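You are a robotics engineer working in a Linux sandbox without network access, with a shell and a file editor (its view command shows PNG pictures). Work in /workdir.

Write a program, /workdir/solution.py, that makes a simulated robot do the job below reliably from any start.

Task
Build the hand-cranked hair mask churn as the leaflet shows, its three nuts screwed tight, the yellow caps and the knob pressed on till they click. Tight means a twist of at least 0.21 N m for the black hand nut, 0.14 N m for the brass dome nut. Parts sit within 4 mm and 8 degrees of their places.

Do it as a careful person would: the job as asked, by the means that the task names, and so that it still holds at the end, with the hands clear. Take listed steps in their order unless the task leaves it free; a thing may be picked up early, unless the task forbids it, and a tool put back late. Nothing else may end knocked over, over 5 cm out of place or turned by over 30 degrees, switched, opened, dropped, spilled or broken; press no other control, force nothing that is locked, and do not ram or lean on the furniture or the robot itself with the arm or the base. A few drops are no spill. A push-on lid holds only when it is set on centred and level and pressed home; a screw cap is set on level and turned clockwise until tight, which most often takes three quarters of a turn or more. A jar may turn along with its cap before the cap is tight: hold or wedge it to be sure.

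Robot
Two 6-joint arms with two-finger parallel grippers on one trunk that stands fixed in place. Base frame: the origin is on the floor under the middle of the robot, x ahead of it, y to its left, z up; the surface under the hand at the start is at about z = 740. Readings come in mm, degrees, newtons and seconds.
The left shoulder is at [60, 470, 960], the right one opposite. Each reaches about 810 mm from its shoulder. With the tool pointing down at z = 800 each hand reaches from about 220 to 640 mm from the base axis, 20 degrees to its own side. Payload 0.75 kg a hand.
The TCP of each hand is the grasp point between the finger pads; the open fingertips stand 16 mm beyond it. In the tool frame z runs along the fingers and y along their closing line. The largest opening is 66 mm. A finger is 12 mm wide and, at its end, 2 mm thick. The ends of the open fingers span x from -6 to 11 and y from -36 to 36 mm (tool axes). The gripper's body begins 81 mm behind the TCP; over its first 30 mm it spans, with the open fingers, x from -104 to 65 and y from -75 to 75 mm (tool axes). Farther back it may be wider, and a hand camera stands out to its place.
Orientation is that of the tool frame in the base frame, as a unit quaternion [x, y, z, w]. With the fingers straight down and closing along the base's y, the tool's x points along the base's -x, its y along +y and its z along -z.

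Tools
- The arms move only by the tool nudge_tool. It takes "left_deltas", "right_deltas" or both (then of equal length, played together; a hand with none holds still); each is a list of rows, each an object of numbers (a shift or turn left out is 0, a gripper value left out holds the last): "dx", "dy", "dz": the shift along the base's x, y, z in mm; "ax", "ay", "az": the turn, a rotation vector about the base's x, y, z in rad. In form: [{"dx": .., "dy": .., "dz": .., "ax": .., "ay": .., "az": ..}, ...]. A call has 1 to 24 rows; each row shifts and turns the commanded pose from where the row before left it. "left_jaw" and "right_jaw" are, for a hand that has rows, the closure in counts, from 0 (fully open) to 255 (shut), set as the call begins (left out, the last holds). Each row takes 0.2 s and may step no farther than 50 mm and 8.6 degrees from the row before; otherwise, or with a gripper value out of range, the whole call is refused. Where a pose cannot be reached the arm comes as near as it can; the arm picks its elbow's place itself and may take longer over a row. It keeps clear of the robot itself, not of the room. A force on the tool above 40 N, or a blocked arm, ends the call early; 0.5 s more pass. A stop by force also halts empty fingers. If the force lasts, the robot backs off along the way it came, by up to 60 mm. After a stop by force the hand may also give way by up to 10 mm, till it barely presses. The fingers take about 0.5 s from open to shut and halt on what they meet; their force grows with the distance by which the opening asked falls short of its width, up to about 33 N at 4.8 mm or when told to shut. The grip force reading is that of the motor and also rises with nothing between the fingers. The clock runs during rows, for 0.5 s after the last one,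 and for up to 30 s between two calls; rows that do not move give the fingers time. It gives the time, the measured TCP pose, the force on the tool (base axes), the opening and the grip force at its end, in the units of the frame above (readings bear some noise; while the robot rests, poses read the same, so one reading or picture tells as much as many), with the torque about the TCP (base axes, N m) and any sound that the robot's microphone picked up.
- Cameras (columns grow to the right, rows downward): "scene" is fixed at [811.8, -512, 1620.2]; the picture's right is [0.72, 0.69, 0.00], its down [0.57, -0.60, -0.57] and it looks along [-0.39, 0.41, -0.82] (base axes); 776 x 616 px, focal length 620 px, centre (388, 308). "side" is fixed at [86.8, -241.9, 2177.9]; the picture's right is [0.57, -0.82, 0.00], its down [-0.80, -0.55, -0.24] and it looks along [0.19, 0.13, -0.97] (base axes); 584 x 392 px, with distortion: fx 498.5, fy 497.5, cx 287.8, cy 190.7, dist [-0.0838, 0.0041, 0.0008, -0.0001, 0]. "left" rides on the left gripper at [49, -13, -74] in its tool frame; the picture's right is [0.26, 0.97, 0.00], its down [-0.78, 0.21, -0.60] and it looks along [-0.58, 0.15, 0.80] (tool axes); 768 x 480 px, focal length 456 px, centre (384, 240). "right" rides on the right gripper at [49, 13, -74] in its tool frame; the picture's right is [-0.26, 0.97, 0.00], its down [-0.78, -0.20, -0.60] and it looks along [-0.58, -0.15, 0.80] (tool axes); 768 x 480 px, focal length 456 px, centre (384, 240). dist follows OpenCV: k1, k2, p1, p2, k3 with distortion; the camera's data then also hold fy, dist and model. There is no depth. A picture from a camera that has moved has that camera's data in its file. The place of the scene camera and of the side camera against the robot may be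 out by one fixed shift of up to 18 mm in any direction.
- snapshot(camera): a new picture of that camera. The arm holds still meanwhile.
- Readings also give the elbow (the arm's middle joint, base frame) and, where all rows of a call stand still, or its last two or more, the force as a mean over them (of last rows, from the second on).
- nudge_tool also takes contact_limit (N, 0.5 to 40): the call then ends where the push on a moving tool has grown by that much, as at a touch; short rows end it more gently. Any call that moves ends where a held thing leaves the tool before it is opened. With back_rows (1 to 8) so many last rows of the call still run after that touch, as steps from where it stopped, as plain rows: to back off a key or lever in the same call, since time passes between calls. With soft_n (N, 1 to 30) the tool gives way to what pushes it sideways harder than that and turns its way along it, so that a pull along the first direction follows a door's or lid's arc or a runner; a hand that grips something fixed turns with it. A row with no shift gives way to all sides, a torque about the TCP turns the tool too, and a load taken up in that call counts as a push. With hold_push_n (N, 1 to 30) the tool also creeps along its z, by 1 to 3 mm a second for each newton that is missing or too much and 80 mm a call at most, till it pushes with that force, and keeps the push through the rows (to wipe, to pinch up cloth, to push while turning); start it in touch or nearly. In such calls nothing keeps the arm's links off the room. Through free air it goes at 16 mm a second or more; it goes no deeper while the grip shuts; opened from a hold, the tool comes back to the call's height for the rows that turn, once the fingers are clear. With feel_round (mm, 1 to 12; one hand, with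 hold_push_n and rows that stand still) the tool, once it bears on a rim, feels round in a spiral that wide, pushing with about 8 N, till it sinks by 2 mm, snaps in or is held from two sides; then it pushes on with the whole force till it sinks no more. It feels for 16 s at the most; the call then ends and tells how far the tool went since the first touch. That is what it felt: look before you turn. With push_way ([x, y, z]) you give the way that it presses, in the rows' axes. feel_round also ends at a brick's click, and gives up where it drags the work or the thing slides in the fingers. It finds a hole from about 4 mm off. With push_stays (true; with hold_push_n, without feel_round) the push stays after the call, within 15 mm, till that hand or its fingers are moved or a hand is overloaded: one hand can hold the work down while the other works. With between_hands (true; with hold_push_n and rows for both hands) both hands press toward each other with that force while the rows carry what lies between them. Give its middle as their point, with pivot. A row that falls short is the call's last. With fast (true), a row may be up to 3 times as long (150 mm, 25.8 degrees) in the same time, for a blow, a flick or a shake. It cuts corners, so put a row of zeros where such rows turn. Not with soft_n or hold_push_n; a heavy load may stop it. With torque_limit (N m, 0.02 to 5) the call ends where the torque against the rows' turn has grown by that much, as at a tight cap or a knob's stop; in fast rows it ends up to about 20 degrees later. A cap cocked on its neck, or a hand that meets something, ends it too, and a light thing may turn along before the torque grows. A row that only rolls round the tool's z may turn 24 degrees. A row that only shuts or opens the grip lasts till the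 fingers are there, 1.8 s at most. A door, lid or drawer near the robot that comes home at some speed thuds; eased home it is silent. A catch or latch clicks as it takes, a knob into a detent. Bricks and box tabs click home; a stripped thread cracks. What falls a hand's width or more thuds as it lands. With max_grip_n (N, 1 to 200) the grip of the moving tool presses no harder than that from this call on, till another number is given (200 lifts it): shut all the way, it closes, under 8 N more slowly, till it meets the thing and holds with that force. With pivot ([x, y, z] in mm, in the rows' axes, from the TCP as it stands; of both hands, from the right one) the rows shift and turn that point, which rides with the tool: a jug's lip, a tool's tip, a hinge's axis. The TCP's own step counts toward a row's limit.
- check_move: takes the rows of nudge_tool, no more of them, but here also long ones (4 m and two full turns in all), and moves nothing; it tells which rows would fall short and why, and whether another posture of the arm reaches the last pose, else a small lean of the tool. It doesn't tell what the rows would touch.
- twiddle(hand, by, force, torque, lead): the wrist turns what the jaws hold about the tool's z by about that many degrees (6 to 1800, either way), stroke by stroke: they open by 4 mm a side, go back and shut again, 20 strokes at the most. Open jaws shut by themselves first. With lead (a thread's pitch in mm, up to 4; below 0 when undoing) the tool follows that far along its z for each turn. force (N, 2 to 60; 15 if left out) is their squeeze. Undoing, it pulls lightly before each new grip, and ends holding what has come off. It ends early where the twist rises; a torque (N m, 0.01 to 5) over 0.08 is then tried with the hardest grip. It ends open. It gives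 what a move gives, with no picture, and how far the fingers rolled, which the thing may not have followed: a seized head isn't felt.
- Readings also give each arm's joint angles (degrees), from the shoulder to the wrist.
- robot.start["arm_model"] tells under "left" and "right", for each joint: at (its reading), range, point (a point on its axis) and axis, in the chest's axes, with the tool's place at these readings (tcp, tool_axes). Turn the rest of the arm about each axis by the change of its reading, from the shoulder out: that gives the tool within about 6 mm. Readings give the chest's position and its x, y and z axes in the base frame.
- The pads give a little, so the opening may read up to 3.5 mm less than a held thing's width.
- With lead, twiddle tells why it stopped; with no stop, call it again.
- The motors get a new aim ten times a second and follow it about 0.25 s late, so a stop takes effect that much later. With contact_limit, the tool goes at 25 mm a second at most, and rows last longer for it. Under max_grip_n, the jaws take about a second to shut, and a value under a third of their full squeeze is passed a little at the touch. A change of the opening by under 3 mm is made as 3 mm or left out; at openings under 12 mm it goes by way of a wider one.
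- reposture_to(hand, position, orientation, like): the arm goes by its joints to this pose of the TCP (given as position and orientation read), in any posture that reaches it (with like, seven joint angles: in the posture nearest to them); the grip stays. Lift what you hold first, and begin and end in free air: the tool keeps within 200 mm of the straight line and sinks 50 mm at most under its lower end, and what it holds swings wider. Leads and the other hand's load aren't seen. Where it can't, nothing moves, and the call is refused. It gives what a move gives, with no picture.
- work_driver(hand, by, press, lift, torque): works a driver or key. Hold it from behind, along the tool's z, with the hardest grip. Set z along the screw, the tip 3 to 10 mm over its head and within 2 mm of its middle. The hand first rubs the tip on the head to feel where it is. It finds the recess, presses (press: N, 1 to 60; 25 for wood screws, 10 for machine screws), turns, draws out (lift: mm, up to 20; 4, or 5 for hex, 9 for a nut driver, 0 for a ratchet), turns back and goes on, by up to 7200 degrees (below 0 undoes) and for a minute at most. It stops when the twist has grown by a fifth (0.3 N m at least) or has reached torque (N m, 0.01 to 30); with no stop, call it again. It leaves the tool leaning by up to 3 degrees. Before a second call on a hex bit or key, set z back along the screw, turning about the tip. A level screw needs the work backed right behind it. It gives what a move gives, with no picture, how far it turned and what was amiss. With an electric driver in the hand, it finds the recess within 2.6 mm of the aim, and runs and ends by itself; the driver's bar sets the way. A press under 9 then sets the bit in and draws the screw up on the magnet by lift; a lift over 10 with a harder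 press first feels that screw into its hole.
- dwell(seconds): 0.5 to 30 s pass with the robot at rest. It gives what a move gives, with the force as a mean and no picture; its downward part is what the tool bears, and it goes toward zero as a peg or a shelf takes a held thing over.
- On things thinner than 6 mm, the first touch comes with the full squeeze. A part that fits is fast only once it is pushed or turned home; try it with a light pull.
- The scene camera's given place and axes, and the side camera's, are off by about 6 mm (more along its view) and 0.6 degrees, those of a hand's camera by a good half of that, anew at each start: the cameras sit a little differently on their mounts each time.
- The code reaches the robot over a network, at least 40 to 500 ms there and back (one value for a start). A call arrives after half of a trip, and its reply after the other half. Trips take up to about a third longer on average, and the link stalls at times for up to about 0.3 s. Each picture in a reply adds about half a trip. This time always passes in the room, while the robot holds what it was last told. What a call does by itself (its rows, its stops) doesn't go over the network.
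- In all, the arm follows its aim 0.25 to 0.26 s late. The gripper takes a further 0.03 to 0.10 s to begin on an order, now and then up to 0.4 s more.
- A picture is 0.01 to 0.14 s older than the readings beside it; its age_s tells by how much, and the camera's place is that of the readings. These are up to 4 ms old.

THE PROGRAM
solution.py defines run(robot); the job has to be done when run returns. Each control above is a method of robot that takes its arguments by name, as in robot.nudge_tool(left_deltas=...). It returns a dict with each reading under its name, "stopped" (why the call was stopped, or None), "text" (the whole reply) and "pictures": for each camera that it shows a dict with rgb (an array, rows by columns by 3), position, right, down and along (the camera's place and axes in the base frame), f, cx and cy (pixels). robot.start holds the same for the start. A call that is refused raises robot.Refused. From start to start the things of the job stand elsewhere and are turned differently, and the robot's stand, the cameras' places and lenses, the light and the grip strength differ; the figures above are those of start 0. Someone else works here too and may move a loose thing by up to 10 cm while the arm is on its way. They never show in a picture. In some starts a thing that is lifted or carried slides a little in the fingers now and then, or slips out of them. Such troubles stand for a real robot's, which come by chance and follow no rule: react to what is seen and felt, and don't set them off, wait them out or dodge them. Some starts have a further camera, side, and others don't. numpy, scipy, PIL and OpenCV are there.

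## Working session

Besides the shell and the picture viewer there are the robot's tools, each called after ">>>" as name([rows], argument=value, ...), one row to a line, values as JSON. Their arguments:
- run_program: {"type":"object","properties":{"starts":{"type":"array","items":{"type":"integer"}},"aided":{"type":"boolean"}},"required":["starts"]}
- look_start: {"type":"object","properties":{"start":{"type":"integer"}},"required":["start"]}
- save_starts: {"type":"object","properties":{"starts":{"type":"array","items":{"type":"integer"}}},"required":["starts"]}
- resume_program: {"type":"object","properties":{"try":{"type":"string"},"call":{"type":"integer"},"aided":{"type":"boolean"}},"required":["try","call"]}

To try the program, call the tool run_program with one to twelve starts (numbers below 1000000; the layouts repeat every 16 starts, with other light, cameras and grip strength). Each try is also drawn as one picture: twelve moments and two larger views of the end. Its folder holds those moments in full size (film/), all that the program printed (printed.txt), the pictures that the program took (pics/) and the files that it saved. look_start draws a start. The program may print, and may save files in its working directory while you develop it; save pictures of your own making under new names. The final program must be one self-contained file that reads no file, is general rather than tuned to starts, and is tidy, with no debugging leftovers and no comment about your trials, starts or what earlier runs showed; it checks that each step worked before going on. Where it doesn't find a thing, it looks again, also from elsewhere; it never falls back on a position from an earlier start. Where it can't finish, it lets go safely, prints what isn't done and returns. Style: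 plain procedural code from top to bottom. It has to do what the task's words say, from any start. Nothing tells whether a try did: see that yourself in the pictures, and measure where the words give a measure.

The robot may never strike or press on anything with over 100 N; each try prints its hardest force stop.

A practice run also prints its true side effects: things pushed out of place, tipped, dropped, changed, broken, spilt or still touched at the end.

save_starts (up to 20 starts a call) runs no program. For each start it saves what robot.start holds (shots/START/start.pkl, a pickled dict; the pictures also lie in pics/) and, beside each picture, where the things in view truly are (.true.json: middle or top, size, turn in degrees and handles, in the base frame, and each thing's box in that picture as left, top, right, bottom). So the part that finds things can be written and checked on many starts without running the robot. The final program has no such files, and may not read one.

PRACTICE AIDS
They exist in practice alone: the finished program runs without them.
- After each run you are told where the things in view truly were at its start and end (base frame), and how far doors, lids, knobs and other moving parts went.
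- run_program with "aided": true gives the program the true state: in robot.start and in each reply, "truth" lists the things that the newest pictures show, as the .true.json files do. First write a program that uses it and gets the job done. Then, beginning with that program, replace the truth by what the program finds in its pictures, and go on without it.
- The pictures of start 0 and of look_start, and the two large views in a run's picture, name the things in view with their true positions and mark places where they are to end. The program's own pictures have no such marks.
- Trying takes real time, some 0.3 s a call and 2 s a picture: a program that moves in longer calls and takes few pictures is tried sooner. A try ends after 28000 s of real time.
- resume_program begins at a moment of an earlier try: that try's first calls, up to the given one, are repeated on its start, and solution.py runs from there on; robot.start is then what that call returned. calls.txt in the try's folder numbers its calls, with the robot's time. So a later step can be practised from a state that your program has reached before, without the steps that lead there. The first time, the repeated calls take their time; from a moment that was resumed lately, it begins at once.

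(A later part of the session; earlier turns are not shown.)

```bash
cd /workdir; cat src/s1_geometry.py src/s2_shapes.py src/s4_arms.py
```

```text
"""Builds the hand-cranked hair mask churn with two arms and their hand cameras.

Lengths are in mm, angles in radians unless a name says degrees. A pose is a 4x4 matrix. A part's frame has its origin in the
middle of its underside and z up; the frame of the base, whose x runs towards the ring, is also that of the whole churn.
"""
import cv2
import numpy as np
from scipy.spatial.transform import Rotation

DEG = np.pi / 180
UP = np.array([0., 0., 1.])
link = None


class Trouble(Exception):
    """A step did not work out."""


# ---------------------------------------------------------------- geometry

def rot(a, i, j):
    """The turn by one angle or many that takes axis i towards axis j."""
    R = np.zeros(np.shape(a) + (3, 3)) + np.eye(3)
    R[..., i, i] = R[..., j, j] = np.cos(a)
    R[..., j, i], R[..., i, j] = np.sin(a), -np.sin(a)
    return R


def rot_y(a):
    return rot(a, 2, 0)


def rot_z(a):
    return rot(a, 0, 1)


def turn(vector):
    return cv2.Rodrigues(np.array(vector, float))[0]


def turn_vector(R):
    return Rotation.from_matrix(R).as_rotvec()


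def pose(R, p):
    T = np.zeros(np.broadcast_shapes(np.shape(R)[:-2], np.shape(p)[:-1]) + (4, 4))
    T[..., :3, :3], T[..., :3, 3], T[..., 3, 3] = R, p, 1
    return T


def at(x, y, z, yaw=0.):
    return pose(rot_z(yaw), [x, y, z])


def inverse(T):
    return np.linalg.inv(T)


def apply(T, points):
    """One pose applied to points, or many poses to the same points."""
    shift = T[..., None, :3, 3] if np.ndim(points) == 2 else T[..., :3, 3]
    return np.asarray(points, float) @ np.swapaxes(T[..., :3, :3], -1, -2) + shift


def shifted(T, shift):
    return pose(T[..., :3, :3], T[..., :3, 3] + shift)


def twist(x, about):
    """The motion that shifts by x[:3] and turns by x[3:] about a point."""
    R = turn(x[3:])
    return pose(R, about + x[:3] - R @ about)


def untwist(motion, about):
    return np.r_[apply(motion, about) - about, turn_vector(motion[:3, :3])]


def norm(v):
    return np.linalg.norm(v, axis=-1)


def unit(v):
    return v / np.maximum(norm(v), 1e-9)[..., None]


def wrap(a, period=2 * np.pi):
    return (a + period / 2) % period - period / 2


def heading(T):
    return np.arctan2(T[1, 0] - T[0, 1], T[0, 0] + T[1, 1])


def lean(T):
    return np.arccos(np.clip(T[..., 2, 2], -1, 1))
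# ---------------------------------------------------------------- shapes

def circle(r, x=0., y=0.):
    a = np.linspace(0, 2 * np.pi, int(np.clip(6 * r, 24, 120)), endpoint=False)
    n = np.c_[np.cos(a), np.sin(a)]
    return dict(p=n * r + [x, y], n=n, centre=np.array([x, y]), r=r)


def polygon(corners, step=1.):
    corners = np.array(corners, float)
    p, n = [], []
    for a, b in zip(corners, np.roll(corners, -1, 0)):
        k = max(1, round(norm(b - a) / step))
        p.append(a + (np.arange(k)[:, None] + .5) / k * (b - a))
        n.append(np.tile(unit(b - a)[::-1] * [1, -1], (k, 1)))
    return dict(p=np.vstack(p), n=np.vstack(n), corners=corners)


def box(length, width, x=0., y=0., step=1., yaw=0.):
    corners = np.array([[-1, -1], [1, -1], [1, 1], [-1, 1]]) * [length / 2, width / 2]
    return polygon(corners @ rot_z(-yaw)[:2, :2] + [x, y], step)


def lobed(r, depth, lobes):
    a = np.arange(6 * lobes) * np.pi / 3 / lobes
    return polygon(np.c_[np.cos(a), np.sin(a)] * (r + depth * np.cos(lobes * a))[:, None], 3)


def toothed(teeth, flank):
    """The outline of a gear with a tooth on its x axis; flank lists radius and half width from root to tip."""
    tooth = np.vstack([np.array(flank) * [1, -1], flank[::-1]])
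    return polygon(np.vstack([tooth @ rot_z(-2 * np.pi * k / teeth)[:2, :2] for k in range(teeth)]), 2)


def arc_ended(r, width):
    a = np.linspace(-1, 1, 5) * np.arcsin(width / 2 / r)
    arc = r * np.c_[np.cos(a), np.sin(a)]
    return polygon(np.vstack([arc, -arc]), 1.5)


def at_levels(rim, *levels):
    return np.column_stack([np.tile(rim, (len(levels), 1)), np.repeat(levels, len(rim))])


def solid(outline, z0, z1, holes=(), top=0., foot=0., steel=False):
    """An upright prism; top and foot round its edges off (None: that edge is not looked for)."""
    s = dict(outline=outline, z0=z0, z1=z1, holes=holes, top=top, foot=foot, steel=steel)
    if any('corners' in o for o in (outline, *holes)):
        low = outline['p'].min(0) - 3
        size = outline['p'].max(0) + 3 - low
        scale = min(6., 900 / size.max())
        mask = np.zeros((size * scale).astype(int)[::-1] + 1, np.uint8)
        for o in (outline, *holes):
            cv2.fillPoly(mask, [np.int32((o.get('corners', o['p']) - low) * scale * 16)], int(o is outline), shift=4)
        s.update(mask=cv2.erode(mask, np.ones((5, 5))), low=low, scale=scale)
    return s


def pin(r, z0, z1, x=0., chamfer=1.5):
    return [solid(circle(r, x), z0, z1 - chamfer, steel=True),
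            solid(circle(r - chamfer, x), z1 - chamfer, z1, foot=None, steel=True)]


def wire_loops(reach, z0, z1, r):
    ends = [((6, z0), (reach - 3, z0)), ((reach, z0 + 3), (reach, z1 - 3)), ((6, z1), (reach - 3, z1))]
    return [dict(rod=[rot_z(k * np.pi / 2) @ [x, 0, z] for x, z in pair], r=r, steel=True) for k in range(4) for pair in ends]


def kind(name, colour, solids, **facts):
    """A kind of part, which looks the same after a turn by period degrees (0: after any).

    It can rest at the tilts in rests, and after a fall at those in falls too, each with a turn about its own axis from spins.
    """
    skin = []
    for s in solids:
        if 'rod' in s:
            skin.append(np.linspace(*s['rod'], 6) * [1.1, 1.1, 1])
        else:
            rim = s['outline']['p'][::max(1, round(3 / np.median(norm(np.diff(s['outline']['p'], axis=0)))))]
            skin.append(at_levels(rim, *np.linspace(s['z0'], s['z1'], int((s['z1'] - s['z0']) / 8) + 2)))
    skin = np.vstack(skin)
    middle = (skin.min(0) + skin.max(0)) / 2
    return dict(dict(count=1, period=0, rests=(0,), falls=(), spins=(45,), name=name, colour=colour, solids=solids, skin=skin,
                     middle=middle, height=skin[:, 2].max(), size=norm(skin - middle).max()), **facts)


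def moved(part, motion):
    return dict(part, T=motion @ part['T'])


def middle(part):
    return apply(part['T'], part['middle'])


KINDS = {k['name']: k for k in (
    kind('mat', 'mat', [solid(box(800, 320, step=5), -8, 0, top=2.5, foot=None)], period=180),
    kind('base', 'green', [solid(box(250, 130, step=3), 0, 18, top=5.3, foot=6.5),
                           solid(circle(59.4, 25), 18, 22.8, [circle(54.7, 25)]), *pin(4, 18, 120, 105), *pin(4, 18, 120, -105)],
         period=360),
    kind('pot', 'cream', [solid(circle(54), 0, 3.6, top=None, foot=2.4), solid(circle(51), 3.5, 3.7, foot=None),
                          solid(circle(54), 3.6, 66.6, [circle(51)], top=None, foot=None), solid(circle(54), 66.6, 69, [circle(51)]),
                          solid(circle(53.3), 69, 70, [circle(51.5)], foot=None)]),
    kind('bar', 'blue', [solid(arc_ended(49.5, 24), 0, 11), *pin(3, 11, 40, 20), *pin(3, 11, 40, -20)],
         period=180, falls=(90, 109), spins=(90,)),
    kind('paddle', 'steel', [solid(circle(5.9), 0, 82), solid(box(7.5, 7.5), 82, 94.1), *pin(3.5, 94.1, 103, chamfer=1),
                             *wire_loops(16.35, 6.5, 48.4, 1.9)], count=2, period=90, rests=(0, 90)),
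    kind('sleeve', 'black', [solid(circle(10), 0, 82, [circle(4.4)])], count=2, rests=(0, 90)),
    kind('bridge', 'green', [solid(box(240, 50, step=2), 0, 8, [circle(4.4, 105), circle(4.4, -105), circle(9.5, 5), circle(9.5, 45)]),
                             *pin(4, 8, 71, -45)], period=360, falls=(90, 109), spins=(90, 270)),
    kind('nut', 'black', [solid(circle(7.7), 0, 4, [circle(4.3)]), solid(lobed(14.5, .5, 8), 4, 15.9, [circle(4.3)], top=1.7, foot=1.25),
                          solid(circle(13.07), 15.9, 16, [circle(4.3)], foot=None)],
         count=2, period=45, rests=(0, 180), falls=(90,), spins=(22.5,)),
    kind('collar', 'steel', [solid(circle(12), 0, 8, [circle(4.4)])], falls=(90,)),
    kind('bush', 'brass', [solid(circle(8.9), 0, 6.5, [circle(6.4)]), solid(circle(14), 6.5, 14.5, [circle(6.4)])],
         count=2, rests=(0, 54, 90, 180)),
    kind('gear', 'white', [solid(toothed(10, [(14.8, 2.46), (19.7, 2.7), (23.5, .83)]), 0, 12, [box(8.6, 8.6)])],
         count=2, period=180, teeth=10, falls=(90,), spins=(18,)),
    kind('cap', 'yellow', [solid(circle(9), 0, 11, [circle(3.5)], top=None), solid(circle(9), 8, 14, top=2.2, foot=None)],
         count=2, rests=(0, 90, 180)),
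    kind('big gear', 'red', [solid(toothed(15, [(24.85, 2.5), (29.8, 2.65), (33.5, .83)]), 0, 12), solid(circle(12), 12, 34),
                             solid(box(15.5, 15.5), 34, 44, [circle(4.4)])], period=360, teeth=15, falls=(90, 127), spins=(0, 12)),
    kind('crank', 'steel', [solid(circle(15.9), 0, 10, [box(16.6, 16.6)]), solid(box(41, 17.5, 33.5), 0, 9.1, top=1),
                            *pin(4, 9.1, 26, 45)], period=360, falls=(90, 110), spins=(82, 278)),
    kind('knob', 'brown', [solid(circle(11), 0, 28, [circle(5)], top=None), solid(circle(11), 24, 32, top=3, foot=None)],
         rests=(0, 90, 180)),
    kind('dome nut', 'brass', [solid(circle(11.8), 0, 14, [circle(4.3)], top=None), solid(circle(11.8), 10, 17, top=2.7, foot=None)],
         rests=(0, 90, 180)))}
# ---------------------------------------------------------------- arms

SIDE = {'left': 1, 'right': -1}
SHOULDER = {hand: np.array([60, 470. * side, 960]) for hand, side in SIDE.items()}
UPPER_ARM, FOREARM, HAND = np.array([59.55, 0, 300]), 300., 199.8
DOWN = np.diag([-1., 1, -1])
RUN_UP = np.array([.3, .9, .5, .4, .4, .3]) * DEG
STIFFNESS = np.array([2, 5.3, 3.5, 1.2, 2.1, 1]) * 1000 / DEG
MOUNT = {hand: pose(rot_z(165.1 * DEG * side) @ rot_y(36.6 * DEG) @ rot_z(-90 * DEG), [48.7, -12.8 * side, -74.4])
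         for hand, side in SIDE.items()}
FINGER = np.array([[8.42, 0, 15.37], [8.32, 1.5, 15.77], [-1.33, -.15, 15], [-.79, 1.5, 14],
                   [18.12, 6.5, -38.07], [19.32, 25.3, -38.77], [-19.67, 4.9, -35.83], [-13.19, 19, -40.95]])
KNUCKLE = np.array([[x, y, z] for x, z in ((19, -38), (28.5, -49), (31.5, -60), (20, -72), (-24, -75), (-24, -45)) for y in (5, 34)] +
                   [[x, y, z] for x, z in ((-23, -31), (-31, -38)) for y in (5, 22)])
arms, things, sounds = {}, {}, []


def chain(hand, q):
    """The tool's pose as the robot reckons it from joint angles q, with a point on each joint's axis and the axes."""
    waist = rot_z(q[0])
    upper = waist @ rot_y(q[1])
    fore = upper @ rot_y(q[2])
    rolled = fore @ rot_z(q[3])
    tool = rolled @ rot_y(q[4]) @ rot_z(q[5])
    elbow = SHOULDER[hand] + upper @ UPPER_ARM
    wrist = elbow + fore[:, 2] * FOREARM
    return (pose(tool, wrist + tool[:, 2] * HAND), np.array([SHOULDER[hand], SHOULDER[hand], elbow, wrist, wrist, wrist]),
            np.array([UP, waist[:, 1], waist[:, 1], fore[:, 2], rolled[:, 1], tool[:, 2]]))


def solve_chain(hand, T):
    """The joint angles for one pose or many, with the arm stretched out towards those that lie too far."""
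    w = T[..., :3, 3] - T[..., :3, 2] * HAND - SHOULDER[hand]
    upper, crook = norm(UPPER_ARM), np.arctan2(UPPER_ARM[0], UPPER_ARM[2])
    bend = np.arccos(np.clip((norm(w) ** 2 - upper ** 2 - FOREARM ** 2) / (2 * upper * FOREARM), -1, 1))
    waist = np.arctan2(w[..., 1], w[..., 0])
    lift = np.arctan2(norm(w[..., :2]), w[..., 2]) - np.arctan2(FOREARM * np.sin(bend), upper + FOREARM * np.cos(bend)) - crook
    M = rot_y(-lift - bend - crook) @ rot_z(-waist) @ T[..., :3, :3]
    return np.stack([waist, lift, bend + crook, np.arctan2(M[..., 1, 2], M[..., 0, 2]), lean(M),
                     np.arctan2(M[..., 2, 1], -M[..., 2, 0])], -1)


def set_errors(hand, errors):
    """An arm's error figures are six offsets of its joints' readings and a twist of its shoulder."""
    arms[hand].update(errors=errors, offsets=errors[:6], stand=twist(errors[6:], SHOULDER[hand]))


def tool_at(hand, q):
    """The tool's true pose at joint readings q."""
    return arms[hand]['stand'] @ chain(hand, q + arms[hand]['offsets'])[0]


def joints_for(hand, T):
    """The joint readings at which the tool truly is at T."""
    return solve_chain(hand, inverse(arms[hand]['stand']) @ T) - arms[hand]['offsets']


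def note(reply):
    """Takes the readings of a reply in."""
    for hand, side in SIDE.items():
        read = chain(hand, np.delete(reply[hand + '_joint angles'], 2) * DEG * [-side, 1, 1, -side, 1, -side])[0]
        q = solve_chain(hand, shifted(read, (reply[hand + '_position'] - read[:3, 3]) / 2))
        arms[hand].update(q=q, T=tool_at(hand, q), width=reply[hand + '_width'], force=np.array(reply[hand + '_contact_force']))
    sounds.extend(line for line in reply['text'].splitlines() if line.startswith('heard'))
    return reply


def row(step):
    return dict(zip(('dx', 'dy', 'dz', 'ax', 'ay', 'az'), map(float, step)))


def send(rows, jaw=None, **options):
    """Plays the rows of one hand or both and tells whether they were played to their end; notices when a held part is gone."""
    if jaw is not None:
        options.update({hand + '_jaw': int(np.clip(round(255 * (1 - jaw / 66)), 0, 255)) for hand in rows})
    for first in range(0, max(map(len, rows.values())), 24):
        try:
            reply = note(link.nudge_tool(**{hand + '_deltas': rows[hand][first:first + 24] for hand in rows}, **options))
        except link.Refused:
            return False
        for hand in rows:
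            arm = arms[hand]
            if arm['held'] and (arm['width'] < 1 or 'left the tool' in (reply['stopped'] or '')):
                key = arm['held']
                arm.update(held=None, slack=np.zeros(6))
                things[key].update(T=held_pose(hand), lost=True)
                raise Trouble(f'the {key} has slipped out of the {hand} hand')
        if reply['stopped'] or 'out of reach' in reply['text']:
            return False
    return True


def held_pose(hand):
    return arms[hand]['T'] @ arms[hand]['grip']


def in_place(hand, rows, **options):
    """Plays rows that leave the aims of all joints but the last as they are."""
    arm = arms[hand]
    aim = arm['q'] + arm['slack']
    through = send({hand: rows}, **options)
    arm['slack'] = np.r_[(aim - arm['q'])[:5], 0]
    return through


def set_jaw(hand, width, **options):
    in_place(hand, [row([0])], jaw=width, **options)


def friction(hand, q):
    """How far each joint trails its aim; at the shoulder that grows with the reach."""
    wrist = chain(hand, q)[1][3]
    return np.array([.15, .1 + .0016 * norm((wrist - SHOULDER[hand])[:2]), .42, .18, .25, .1]) * DEG


def aim_for(hand, q):
    """The pose that has to be commanded for the joints to sag to the readings q."""
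    T, points, axes = chain(hand, q)
    levers = (np.cross(UP, apply(T, [0, 0, -100]) - points) * axes).sum(1)
    return chain(hand, q - levers * np.array([0, .65, .52, 2, 1.3, 0]) * DEG / 300)[0]


def rows_along(hand, path, pace):
    """The rows that lead an arm through a list of joint readings, each joint's aim ahead by what its friction takes."""
    q, slack = arms[hand]['q'], arms[hand]['slack']
    aim, lead, rows = aim_for(hand, q + slack), np.clip(slack / friction(hand, q), -1, 1), []
    for goal in path:
        travel = norm(tool_at(hand, goal)[:3, 3] - tool_at(hand, q)[:3, 3])
        count = int(max(travel / pace, np.abs((goal - q) * [1, 1, 1, 1, 1, .7]).sum() / (7.5 * DEG))) + 1
        step = (goal - q) / count
        for _ in range(count):
            q, lead = q + step, np.clip(lead + step / (.08 * DEG), -1, 1)
            T = aim_for(hand, q + friction(hand, q) * lead)
            move = np.r_[T[:3, 3] - aim[:3, 3], turn_vector(T[:3, :3] @ aim[:3, :3].T)]
            pieces = int(max(norm(move[:3]) / 48, norm(move[3:]) / (8.4 * DEG))) + 1
            rows += [row(move / pieces)] * pieces
            aim = T
    return rows, friction(hand, q) * lead


def follow(paths, pace=30., rest=0, touching=False, may_stop=False, **options):
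    """Leads one arm or both along paths of joint readings, and keeps track of how far their aims lie from where they are."""
    plans = {hand: rows_along(hand, path, pace) for hand, path in paths.items()}
    length = max(len(rows) for rows, _ in plans.values()) + rest
    through = send({hand: rows + [row([0])] * (length - len(rows)) for hand, (rows, _) in plans.items()}, **options)
    for hand, (_, lead) in plans.items():
        arms[hand]['slack'] = through * (lead + touching * (paths[hand][-1] - arms[hand]['q']))
    if not through and not may_stop:
        raise Trouble(f'the {" or ".join(paths)} hand was stopped on its way')
    return through


def straight(hand, start, end, step=25.):
    """Joint angles along the straight way between two poses."""
    move = untwist(end @ inverse(start), start[:3, 3])
    count = int(max(norm(move[:3]) / step, norm(move[3:]) / (7 * DEG))) + 1
    return [joints_for(hand, twist(move * k / count, start[:3, 3]) @ start) for k in range(1, count + 1)]


def go(hand, T, **options):
    follow({hand: straight(hand, arms[hand]['T'], T)}, **options)


def nudge(hand, way, **options):
    go(hand, shifted(arms[hand]['T'], way), **options)


def roll(hand, to, pace=23, **options):
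    """Turns the last joint alone to a reading, by pace degrees a row; tells whether it got there."""
    arm = arms[hand]
    angle = to - arm['q'][5]
    count = int(abs(angle) / (pace * DEG)) + 1
    step = aim_for(hand, arm['q'] + arm['slack'])[:3, 2] * angle / count
    return in_place(hand, [row([0, 0, 0, *step])] * count, **options)


def line_up(hand, T, way, points, within, run_up):
    """Brings the tool to T, with each joint's friction taken up in the sense in which it turns to go on along a way.

    It comes again, making up for the mean of its misses, while some points of the tool lie farther than within from their lines.
    """
    arm, q = arms[hand], joints_for(hand, T)
    start = q - run_up * RUN_UP * np.sign(joints_for(hand, shifted(T, 10 * way)) - q)
    for count in range(1, 7):
        path = straight(hand, arm['T'], tool_at(hand, start)) + list(np.linspace(start, q, 4 * run_up + 1)) + [q]
        follow({hand: path}, pace=16)
        miss = apply(T, points) - apply(arm['T'], points)
        if norm(np.cross(miss, way)).max() < within and np.abs(miss @ way).max() < 3:
            break
        arm['slack'] = arm['slack'] + (1 - 1 / count) * (q - arm['q'])


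def bear(hand, T, force):
    """Aims the tool at T, and beyond by as much as its joints give under a straight downward push with that force."""
    q = joints_for(hand, T)
    read, points, axes = chain(hand, q)
    torques = (np.cross(apply(read, [0, 0, 12]) - points, -force * UP) * axes).sum(1)
    follow({hand: [q + torques / STIFFNESS]}, pace=max(5, force / 3), rest=3, touching=True, may_stop=True)


def finger_corners(corners, width):
    return [(corners + [0, width / 2, 0]) * [1, side, 1] for side in (-1, 1)]


def look(hand):
    return make_view(hand, link.snapshot(camera=hand)['pictures'][hand])


def make_view(hand, picture):
    arm = arms[hand]
    view = dict(image=cv2.GaussianBlur(np.float32(picture['rgb']), (0, 0), .8), f=picture['f'], hand=hand, q=arm['q'],
                centre=np.array([picture['cx'] - .5, picture['cy'] - .5]), tool=arm['T'], T=arm['T'] @ arm['mount'])
    mask_fingers(view, arm['width'])
    return view


def mask_fingers(view, width):
    """Marks the pixels of a view that the fingers leave free."""
    covered = np.zeros(view['image'].shape[:2], np.uint8)
    for corners in finger_corners(FINGER, width) + finger_corners(KNUCKLE, width):
        cv2.fillConvexPoly(covered, cv2.convexHull(np.int32(project(view, apply(view['tool'], corners)))), 1)
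    view['free'] = cv2.dilate(covered, np.ones((9, 9))) == 0


def finger_outline(view):
    """The edge points, in the tool's frame, of the ends of the open fingers."""
    t, rows = np.linspace(.03, .97, 24)[:, None], []
    for corners in finger_corners(FINGER, 66):
        uv = project(view, corners)
        hull = cv2.convexHull(np.float32(uv), returnPoints=False)[:, 0]
        for a, b in zip(hull, np.roll(hull, -1)):
            if min(a, b) < 4:
                points = (corners[a] + t * (corners[b] - corners[a]))[::1 if norm(uv[b] - uv[a]) > 20 else 8]
                rows.append(np.c_[points, np.tile(unit(uv[b] - uv[a])[::-1] * [1, -1], (len(points), 1))])
    rows = np.vstack(rows)
    rows = rows[in_picture(view, project(view, rows[:, :3])) & (rows[:, 2] > -22)]
    return dict(points=rows[:, :3], uv=project(view, rows[:, :3]), n=rows[:, 3:])


def fit_fingers(view, nominal):
    """Moves a view's camera till the fingers' outline lies where the picture turns bright; gives how well it does, and the pose."""
    spread = np.array([3, 3, 3, .005, .005, .005])
    for reach in (14, 10, 7, 5, 3, 2, 1.5, 1.5):
        line, span = finger_outline(view), int(2 * reach) + 2
        grey = profiles(view['image'], line['uv'], line['n'], span).mean(2)
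        rise = np.maximum(grey[:, 2:] - grey[:, :-2], 0) ** 3 / (grey[:, :-2] + 8) + 1e-9
        offset = rise @ np.arange(1 - span, span) / rise.sum(1)
        eye = view['T'][:3, 3]
        A, so_far, x = -sensitivity(view, line, eye), untwist(view['T'] @ inverse(nominal), nominal[:3, 3]), np.zeros(6)
        for _ in range(5):
            weight = 1 / (1 + ((offset - A @ x) / (.5 * reach)) ** 2)
            x = np.linalg.solve(A.T @ (A * weight[:, None]) + np.diag(spread ** -2), A.T @ (weight * offset) - so_far / spread ** 2)
        view['T'] = twist(x, eye) @ view['T']
    return np.mean(weight * np.log((grey[:, -1] + 8) / (grey[:, 0] + 8))), view['T']


def measure_mount(hand, views):
    """Finds where the camera sits on the hand from the open fingers, which are dark in all views."""
    image = np.max([view['image'] for view in views], 0)
    view = dict(views[0], image=image, free=np.ones(image.shape[:2], bool))
    fits = [fit_fingers(dict(view, T=shifted(MOUNT[hand], 4.5 * np.array(cell) - 9)), MOUNT[hand]) for cell in np.ndindex(5, 5, 5)]
    arms[hand]['mount'] = max(fits, key=lambda guess: guess[0])[1]


def start_arms():
    for hand in SIDE:
        arms[hand] = dict(mount=MOUNT[hand], slack=np.zeros(6), cast=np.zeros(2), held=None)
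        set_errors(hand, np.zeros(12))
    note(link.start)
```

```bash
cd /workdir; cat src/s7_planning.py
```

```text
# ---------------------------------------------------------------- planning

def block(low, high, step=11.):
    axes = [np.linspace(a, b, int((b - a) / step) + 2) for a, b in zip(low, high)]
    points = np.stack(np.meshgrid(*axes), -1).reshape(-1, 3)
    return points[((points == low) | (points == high)).any(1)]


def wireframe(corners, step):
    return np.vstack([np.linspace(a, b, int(norm(b - a) / step) + 2) for i, a in enumerate(corners) for b in corners[:i]])


def thinned(points, cell):
    return points[np.unique(np.round(points / cell), axis=0, return_index=True)[1]]


BODY = thinned(np.vstack([block([-24, -75, -115], [24, 75, -81]), block([-35, -35, -240], [35, 35, -81]),
                          block([-104, -28, -135], [-30, 28, -84]), block([24, -25, -98], [66, 25, -70])]), 8)
CLAW = np.vstack([FINGER, thinned(wireframe(FINGER, 2), 4), thinned(wireframe(KNUCKLE, 4), 8)])
MAP_CORNER, MAP_CELL = np.array([0., -800.]), 2.
MAP = np.stack(np.meshgrid(np.arange(450), np.arange(800), indexing='ij'), -1) * MAP_CELL + MAP_CORNER
# The ribs and pegs of the mat, on which parts are laid out.
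HOLDERS = kind('holders', 'mat', [solid(box(8, 58, u, 103), 0, 8) for u in (-90, 90)] +
               [solid(circle(4, u, v), 0, 30) for u, v in ((200, 28), (275, 28), (350, 48), (350, 113))])
# The front edge (x, z) of the shelf that carries the arms, and the balls round the hand (centre, radius) that have to clear it.
SHELF, GUARDS = (144, 834), np.array([[0, 38, -55, 81], [0, -38, -55, 81], [-144, 0, -110, 35], [0, 0, -118, 108]])
REACH = 588.
TILTS = np.r_[-170:-50:10, -50:90:5, 90:181:10]
PARK = {hand: pose(DOWN, [290, 400 * side, 1040]) for hand, side in SIDE.items()}
# Where a kind is gripped: x, y, height of the fingertips, how far they reach past its axis, width, step of the closing direction.
HOLDS = {'base': [(x, 0, z, 6, 8, 15) for x in (105, -105) for z in (40, 70, 95, 110.5)],
         'pot': [(0, y, 42, 10, 3, 15) for y in (52.5, -52.5)],
         'bar': [(x, 0, 22, 9, 6, 15) for x in (20, -20)],
         'paddle': [(0, 0, 62, 8, 12, 15)],
         'sleeve': [(0, 0, 58, 10, 20, 15)],
         'bridge': [(x, 0, z, 6, 50, 180) for z in (-2, 1) for x in (-5, -15, 5, 15)],
         'nut': [(0, 0, z, 5, 29, 15) for z in (4, 6)],
         'collar': [(0, 0, z, 3, 24, 15) for z in (1, 3)],
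         'bush': [(0, 0, z, 3, 28, 15) for z in (7, 9)],
         'gear': [(0, 0, z, 4, 47, 36) for z in (2, 4)],
         'cap': [(0, 0, z, 5, 18, 15) for z in (2, 4)],
         'big gear': [(0, 0, 16, 8, 24, 15)],
         'crank': [(0, 0, z, 4, 32, 15) for z in (1, 3)],
         'knob': [(0, 0, 12, 6, 22, 15)],
         'dome nut': [(0, 0, z, 6, 24, 15) for z in (3, 6)]}
failed_grips = []


def grasps(name, tilts):
    """The tool's poses in a part's frame at which it can be gripped, and a cost for each. A tilt above 0 lowers the camera."""
    found, costs = [], []
    for x, y, low, past, _, step in HOLDS[name]:
        yaws = np.arange(0, 360, step) + 90 * (name == 'gear')
        tilt, yaw = (a.ravel() * DEG for a in np.meshgrid(tilts, yaws))
        R = rot_y(-tilt) @ DOWN
        rise, tall = past * np.abs(np.cos(tilt)) + 5 * np.abs(np.sin(tilt)), KINDS[name]['height']
        centre = np.outer(np.where((np.abs(tilt) > 100 * DEG) & (tall < 20), tall - rise - 1.5, low + rise), UP) + [0, y, 0]
        found.append(pose(rot_z(yaw), [x, 0, 0]) @ pose(R, centre - R @ [3 * ('nut' not in name), 0, 15.5 - past]))
        costs.append(np.abs(tilt / DEG - 12) / 30 + .5 * (low > HOLDS[name][0][2]) + np.abs(x - HOLDS[name][0][0]) / 30 * (name == 'bridge'))
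    return np.vstack(found), np.concatenate(costs)


def opening(name):
    return min(max(HOLDS[name][0][4] + 12, 18), 59)


def cells(points):
    index = np.round((points[..., :2] - MAP_CORNER) / MAP_CELL).astype(int)
    return np.clip(index[..., 0], 0, MAP.shape[0] - 1), np.clip(index[..., 1], 0, MAP.shape[1] - 1)


def heights(parts):
    """A map of the heights of the table, the leaflet, the wall and some parts."""
    if 'mat' not in things:
        return np.full(MAP.shape[:2], MAT + 122, np.float32)
    x, y = np.moveaxis(MAP - things['mat']['T'][:2, 3], -1, 0)
    H = np.where((x > 260) | (x < -230), TABLE + 50, floor(MAP))
    H = np.where((x > 195) & (np.abs(y) < 270), TABLE + 30 + 1.3 * (x - 195), H)
    H = np.float32(np.where(y < -622, 2000, np.where(MAP[..., 0] < SHELF[0] + 30, SHELF[1] + 30, H)))
    shapes = []
    for part in (*parts, dict(HOLDERS, T=things['mat']['T'])):
        for s in part['solids'] * (part['name'] != 'mat'):
            points = apply(part['T'], np.array(s['rod']) if 'rod' in s else at_levels(s['outline']['p'][::2], s['z0'], s['z1']))
            shapes.append((points[:, 2].max(), points, 'rod' in s or any(hole.get('r', 0) > 30 for hole in s['holes'])))
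    drawn = np.zeros_like(H)
    for top, points, hollow in sorted(shapes, key=lambda shape: shape[0]):
        hull = cv2.convexHull(np.int32((points[:, 1::-1] - MAP_CORNER[::-1]) / MAP_CELL * 16))
        if hollow:
            cv2.polylines(drawn, [hull], True, top, 1, shift=4)
        else:
            cv2.fillConvexPoly(drawn, hull, top, shift=4)
    return np.maximum(H, drawn)


def grown(H, margin):
    size = 2 * round(margin / MAP_CELL) + 1
    return cv2.dilate(H, cv2.getStructuringElement(cv2.MORPH_ELLIPSE, (size, size)))


def headroom(H, T, points):
    """For each pose, how far the lowest of some points that ride with it lies above a map of heights."""
    W = apply(T, points)
    return (W[..., 2] - H[cells(W)]).min(-1)


def outreach(hand, T):
    """How far an arm's wrist lies from its shoulder at tool poses."""
    return norm(apply(inverse(arms[hand]['stand']) @ T, [0, 0, -HAND]) - SHOULDER[hand])


def strain(hand, T, reach=REACH):
    """How awkward tool poses are for an arm; infinite where it cannot take them."""
    q, wrist = joints_for(hand, T) / DEG, outreach(hand, T)
    clear = (norm(np.maximum(apply(T, GUARDS[:, :3])[..., ::2] - SHELF, 0)) > GUARDS[:, 3]).all(-1)
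    able = (clear & (wrist < reach) & (wrist > 230) & (q[..., 1] < 67) & (q[..., 2] < 160) & (np.abs(q[..., 3]) < 115) &
            (q[..., 4] > 14) & (q[..., 4] < 118) & (np.abs(q[..., 5]) < 162) & (T[..., 2, 2] < -.05))
    cost = ((np.maximum(wrist - 535, 0) / 35) ** 2 + (q[..., 3] / 70) ** 2 + (q[..., 5] / 110) ** 2 +
            (np.maximum(45 - q[..., 4], 0) / 20) ** 2)
    return np.where(able, cost, np.inf)


def grip_costs(hand, T, part, others, rise):
    """What it costs to grip a part among others with the tool at each of the poses T, and to go up from there by rise."""
    _, first, same = np.unique(np.round(T.reshape(-1, 16) @ np.sqrt(np.arange(16)), 5), return_index=True, return_inverse=True)
    T = T[first]
    cost = np.maximum(strain(hand, T), strain(hand, shifted(T, UP * rise), REACH + 8) - 1.5)
    for failed in failed_grips:
        cost += 3 * (norm(T[:, :3, 3] - failed[:3, 3]) < 25) * ((T[:, :3, :3] * failed[:3, :3]).sum((1, 2)) > 2.7)
    able = np.flatnonzero(np.isfinite(cost))
    fingers = np.vstack(finger_corners(CLAW, opening(part['name'])))
    around, every = heights(others), heights([*others, part])
    for H, points, least, penalty in ((grown(every, 2), fingers, 0, np.inf), (grown(every, 8), BODY, 5, np.inf),
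                                      (grown(around, 5), fingers, -.1, 1.), (grown(around, 16), BODY, 14, .7)):
        for batch in np.array_split(able, len(able) // 400 + 1):
            cost[batch] += np.where(headroom(H, T[batch], points) < least, penalty, 0)
        able = able[np.isfinite(cost[able])]
    return cost[same]


def apart(key):
    return [part for name, part in things.items() if name != key]


def turned(T, period):
    """The poses that look like T for a part with this period."""
    return T @ pose(rot_z(np.arange(0, 360, period or 15) * DEG), np.zeros(3))


def plan_grip(key, start, goals, rise, tilts=TILTS):
    """The cost, hand and grasp that best take a part from its pose start to one of some goals, and that goal."""
    part, best = things[key], (np.inf,)
    G, own = grasps(part['name'], tilts)
    for hand in SIDE:
        cost = own + grip_costs(hand, start @ G, dict(part, T=start), apart(key), 50)
        able = np.flatnonzero(np.isfinite(cost))
        if len(able):
            T = (goals[:, None] @ G[able]).reshape(-1, 4, 4)
            total = cost[able] + 1.5 * grip_costs(hand, T, dict(part, T=goals[0]), apart(key), rise).reshape(len(goals), -1)
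            i, j = np.unravel_index(total.argmin(), total.shape)
            best = min(best, (total[i, j], hand, G[able[j]], goals[i]), key=lambda plan: plan[0])
    return best


def outer_points(hand, width=0):
    """Points on the outside of a hand, opened at least to a width, and of what it holds, in the tool's frame."""
    arm = arms[hand]
    points = [BODY, *finger_corners(CLAW[::3], max(arm['width'], width))]
    if arm['held']:
        points.append(apply(arm['grip'], thinned(np.vstack([things[arm['held']]['skin'] * [1, k, 1] for k in (1, .6, .2)]), 4)))
    return np.vstack(points)


def drawn_in(hand, T, distance):
    return shifted(T, distance * unit((SHOULDER[hand] - T[:3, 3]) * [1, 1, 0]))


def ways(hand, start, end):
    """The ways between two poses, the shortest first: how far they rise at either end, and the poses that they pass between."""
    found = []
    for up, down in np.ndindex(7, 7):
        excess = (up > 0) * max(outreach(hand, shifted(start, UP * up * 25)) - REACH - 8, 0)
        ends = [drawn_in(hand, shifted(start, UP * up * 25), 1.2 * excess), shifted(end, UP * down * 25)]
        top = max(T[2, 3] for T in ends)
        near = [drawn_in(hand, shifted(T, UP * (top - T[2, 3])), 120) for T in ends]
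        able = np.isfinite(strain(hand, np.array(ends + near), REACH + 9)) | [up == 0, down == 0, False, False]
        found += [(up + down + excess + cost, up, down, [ends[0], *detour, ends[1]]) for cost, detour, usable in (
            (0, [], True), (4, near[:1], able[2]), (4, near[1:], able[3]), (5, [shifted(PARK[hand], [70, -200 * SIDE[hand], 0])], True),
            (7, near, able[2] and able[3])) if usable and able[0] and able[1]]
    return [way[1:] for way in sorted(found, key=lambda way: way[0])]


def clearest_way(hand, T, points):
    """The shortest way to a pose on which some points of a hand keep well clear of everything, or else the clearest way."""
    tops, choice = heights(apart(arms[hand]['held'])), ways(hand, arms[hand]['T'], T)
    for margin in (14, 6, 0):
        H, best = grown(tops, margin), (0, None)
        for way in choice:
            q = joints_for(hand, np.array(way[2]))
            samples = np.vstack([np.linspace(a, b, int(np.abs(b - a).max() / (2.5 * DEG)) + 2) for a, b in zip(q, q[1:])])
            room = headroom(H, np.array([tool_at(hand, sample) for sample in samples]), points).min()
            if room > 16:
                return way
            best = max(best, (room, way), key=lambda found: found[0])
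        if best[1]:
            return best[1]
    raise Trouble(f'the {hand} hand has no clear way')


def travel(hand, T, jaw=None):
    """Takes a hand, with what it holds, to a pose: up, across where that clears everything, and straight down."""
    held = arms[hand]['held']
    up, down, poses = clearest_way(hand, T, outer_points(hand, jaw or 0))
    if up:
        go(hand, poses[0], pace=20)
    follow({hand: joints_for(hand, np.array(poses[1:]))}, pace=24 if held else 36, rest=1, jaw=None if held else jaw)
    if down:
        follow({hand: [joints_for(hand, poses[-1]), *straight(hand, poses[-1], T)]}, pace=20, rest=1)


def park(hand):
    if norm(arms[hand]['T'][:3, 3] - PARK[hand][:3, 3]) > 15:
        travel(hand, PARK[hand])


def other(hand):
    return 'left' if hand == 'right' else 'right'


def sighting(hand, point, yaw, distance, least):
    """The pose, leaning by least degrees or what the reach asks, from which a hand's camera sees a point from about a distance."""
    outwards = unit(np.r_[point[:2] - SHOULDER[hand][:2], 0])
    R = np.array([turn(np.cross(outwards, UP) * tilt * DEG) for tilt in range(least, 60, 5)]) @ rot_z(-SIDE[hand] * yaw * DEG) @ DOWN
    H = grown(heights(list(things.values())), 14)
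    for more in (0, 30, 60):
        T = pose(R, point - R @ apply(MOUNT[hand], (distance + more) * unit(np.array([0, -.2, 1]))))
        able = np.flatnonzero((strain(hand, T) < 4) & (headroom(H, T, outer_points(hand, 66)) > 16))
        if len(able):
            return T[able[0]]
    return None


def in_sight(hand, T, points):
    """Which of some points a hand's camera would see from each of the poses T, past the fingers, the held part and the churn."""
    arm = arms[hand]
    view = dict(T=arm['mount'], tool=np.eye(4), f=456, centre=np.array([384, 240]), image=np.zeros((480, 768)))
    mask_fingers(view, arm['width'] if arm['held'] else 66)
    near = [part for part in apart(arm['held']) if part.get('seat') is not None and norm(middle(part) - points[0]) < 160]
    framed = np.array([in_picture(view, project(view, local)) for local in apply(inverse(T), points)])
    shown = framed.copy()
    for tool, seen in zip(T, shown):
        for part in near + [dict(things[arm['held']], T=tool @ arm['grip'])] if arm['held'] else near:
            back = inverse(part['T'])
            seen &= ~hidden(part['solids'], apply(back, points), apply(back @ tool, arm['mount'][:3, 3]))
    return framed, shown


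def vantage(hand, near, point, radius):
    """The pose, close to near and turned like it if that will do, from which a hand's camera best sees what lies round a point."""
    arm, H = arms[hand], grown(heights(apart(arms[hand]['held'])), 14)
    rays = unit(np.array([(u, v, 1) for u in (0, -.2, .2, -.4, .4) for v in (-.1, -.25)]))
    distances = np.repeat(np.arange(110, 260, 20.) + radius, len(rays))
    rim = circle(radius)['p'][::3]
    points = np.vstack([point + np.c_[rim, np.ones(len(rim))], np.r_[point[:2], max(point[2] - 50, MAT)]])
    tipping, best = np.cross(unit(np.r_[point[:2] - SHOULDER[hand][:2], 0]), UP), (np.inf, 0, None)
    for turning, yaw, tip in sorted((np.hypot(yaw, 1.5 * tip), yaw, tip) for yaw in range(-90, 91, 30) for tip in range(-30, 31, 15)):
        R = turn(tipping * tip * DEG) @ rot_z(yaw * DEG) @ near[:3, :3]
        T = pose(R, point - apply(arm['mount'], np.tile(rays, (8, 1)) * distances[:, None]) @ R.T)
        able = np.flatnonzero((headroom(H, T, outer_points(hand, 66 * (not arm['held']))) > 16) & np.isfinite(strain(hand, T)))
        if len(able):
            framed, shown = in_sight(hand, T[able], points)
            shares = shown[:, :-1].mean(1)
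            costs = (distances[able] + 250 * (1 - shares) - 70 * framed[:, -1] + 3 * (able % len(rays)) +
                     .5 * norm(T[able, :3, 3] - near[:3, 3]) + turning / 2 + 200 * (shares < .6))
            best = min(best, (costs.min(), shares[costs.argmin()], T[able[costs.argmin()]]), key=lambda found: found[0])
        if best[1] >= .6:
            break
    if best[2] is None:
        raise Trouble(f'the {hand} hand has no place to look from')
    return best[2]


def close_views(hand, near, point, radius):
    """One view after another of what lies round a point: first from near, then from either side."""
    for spin in (0, -35, 35):
        travel(hand, vantage(hand, twist(np.r_[0, 0, 0, UP * spin * DEG], point) @ near, point, radius), jaw=66)
        yield look(hand)
```

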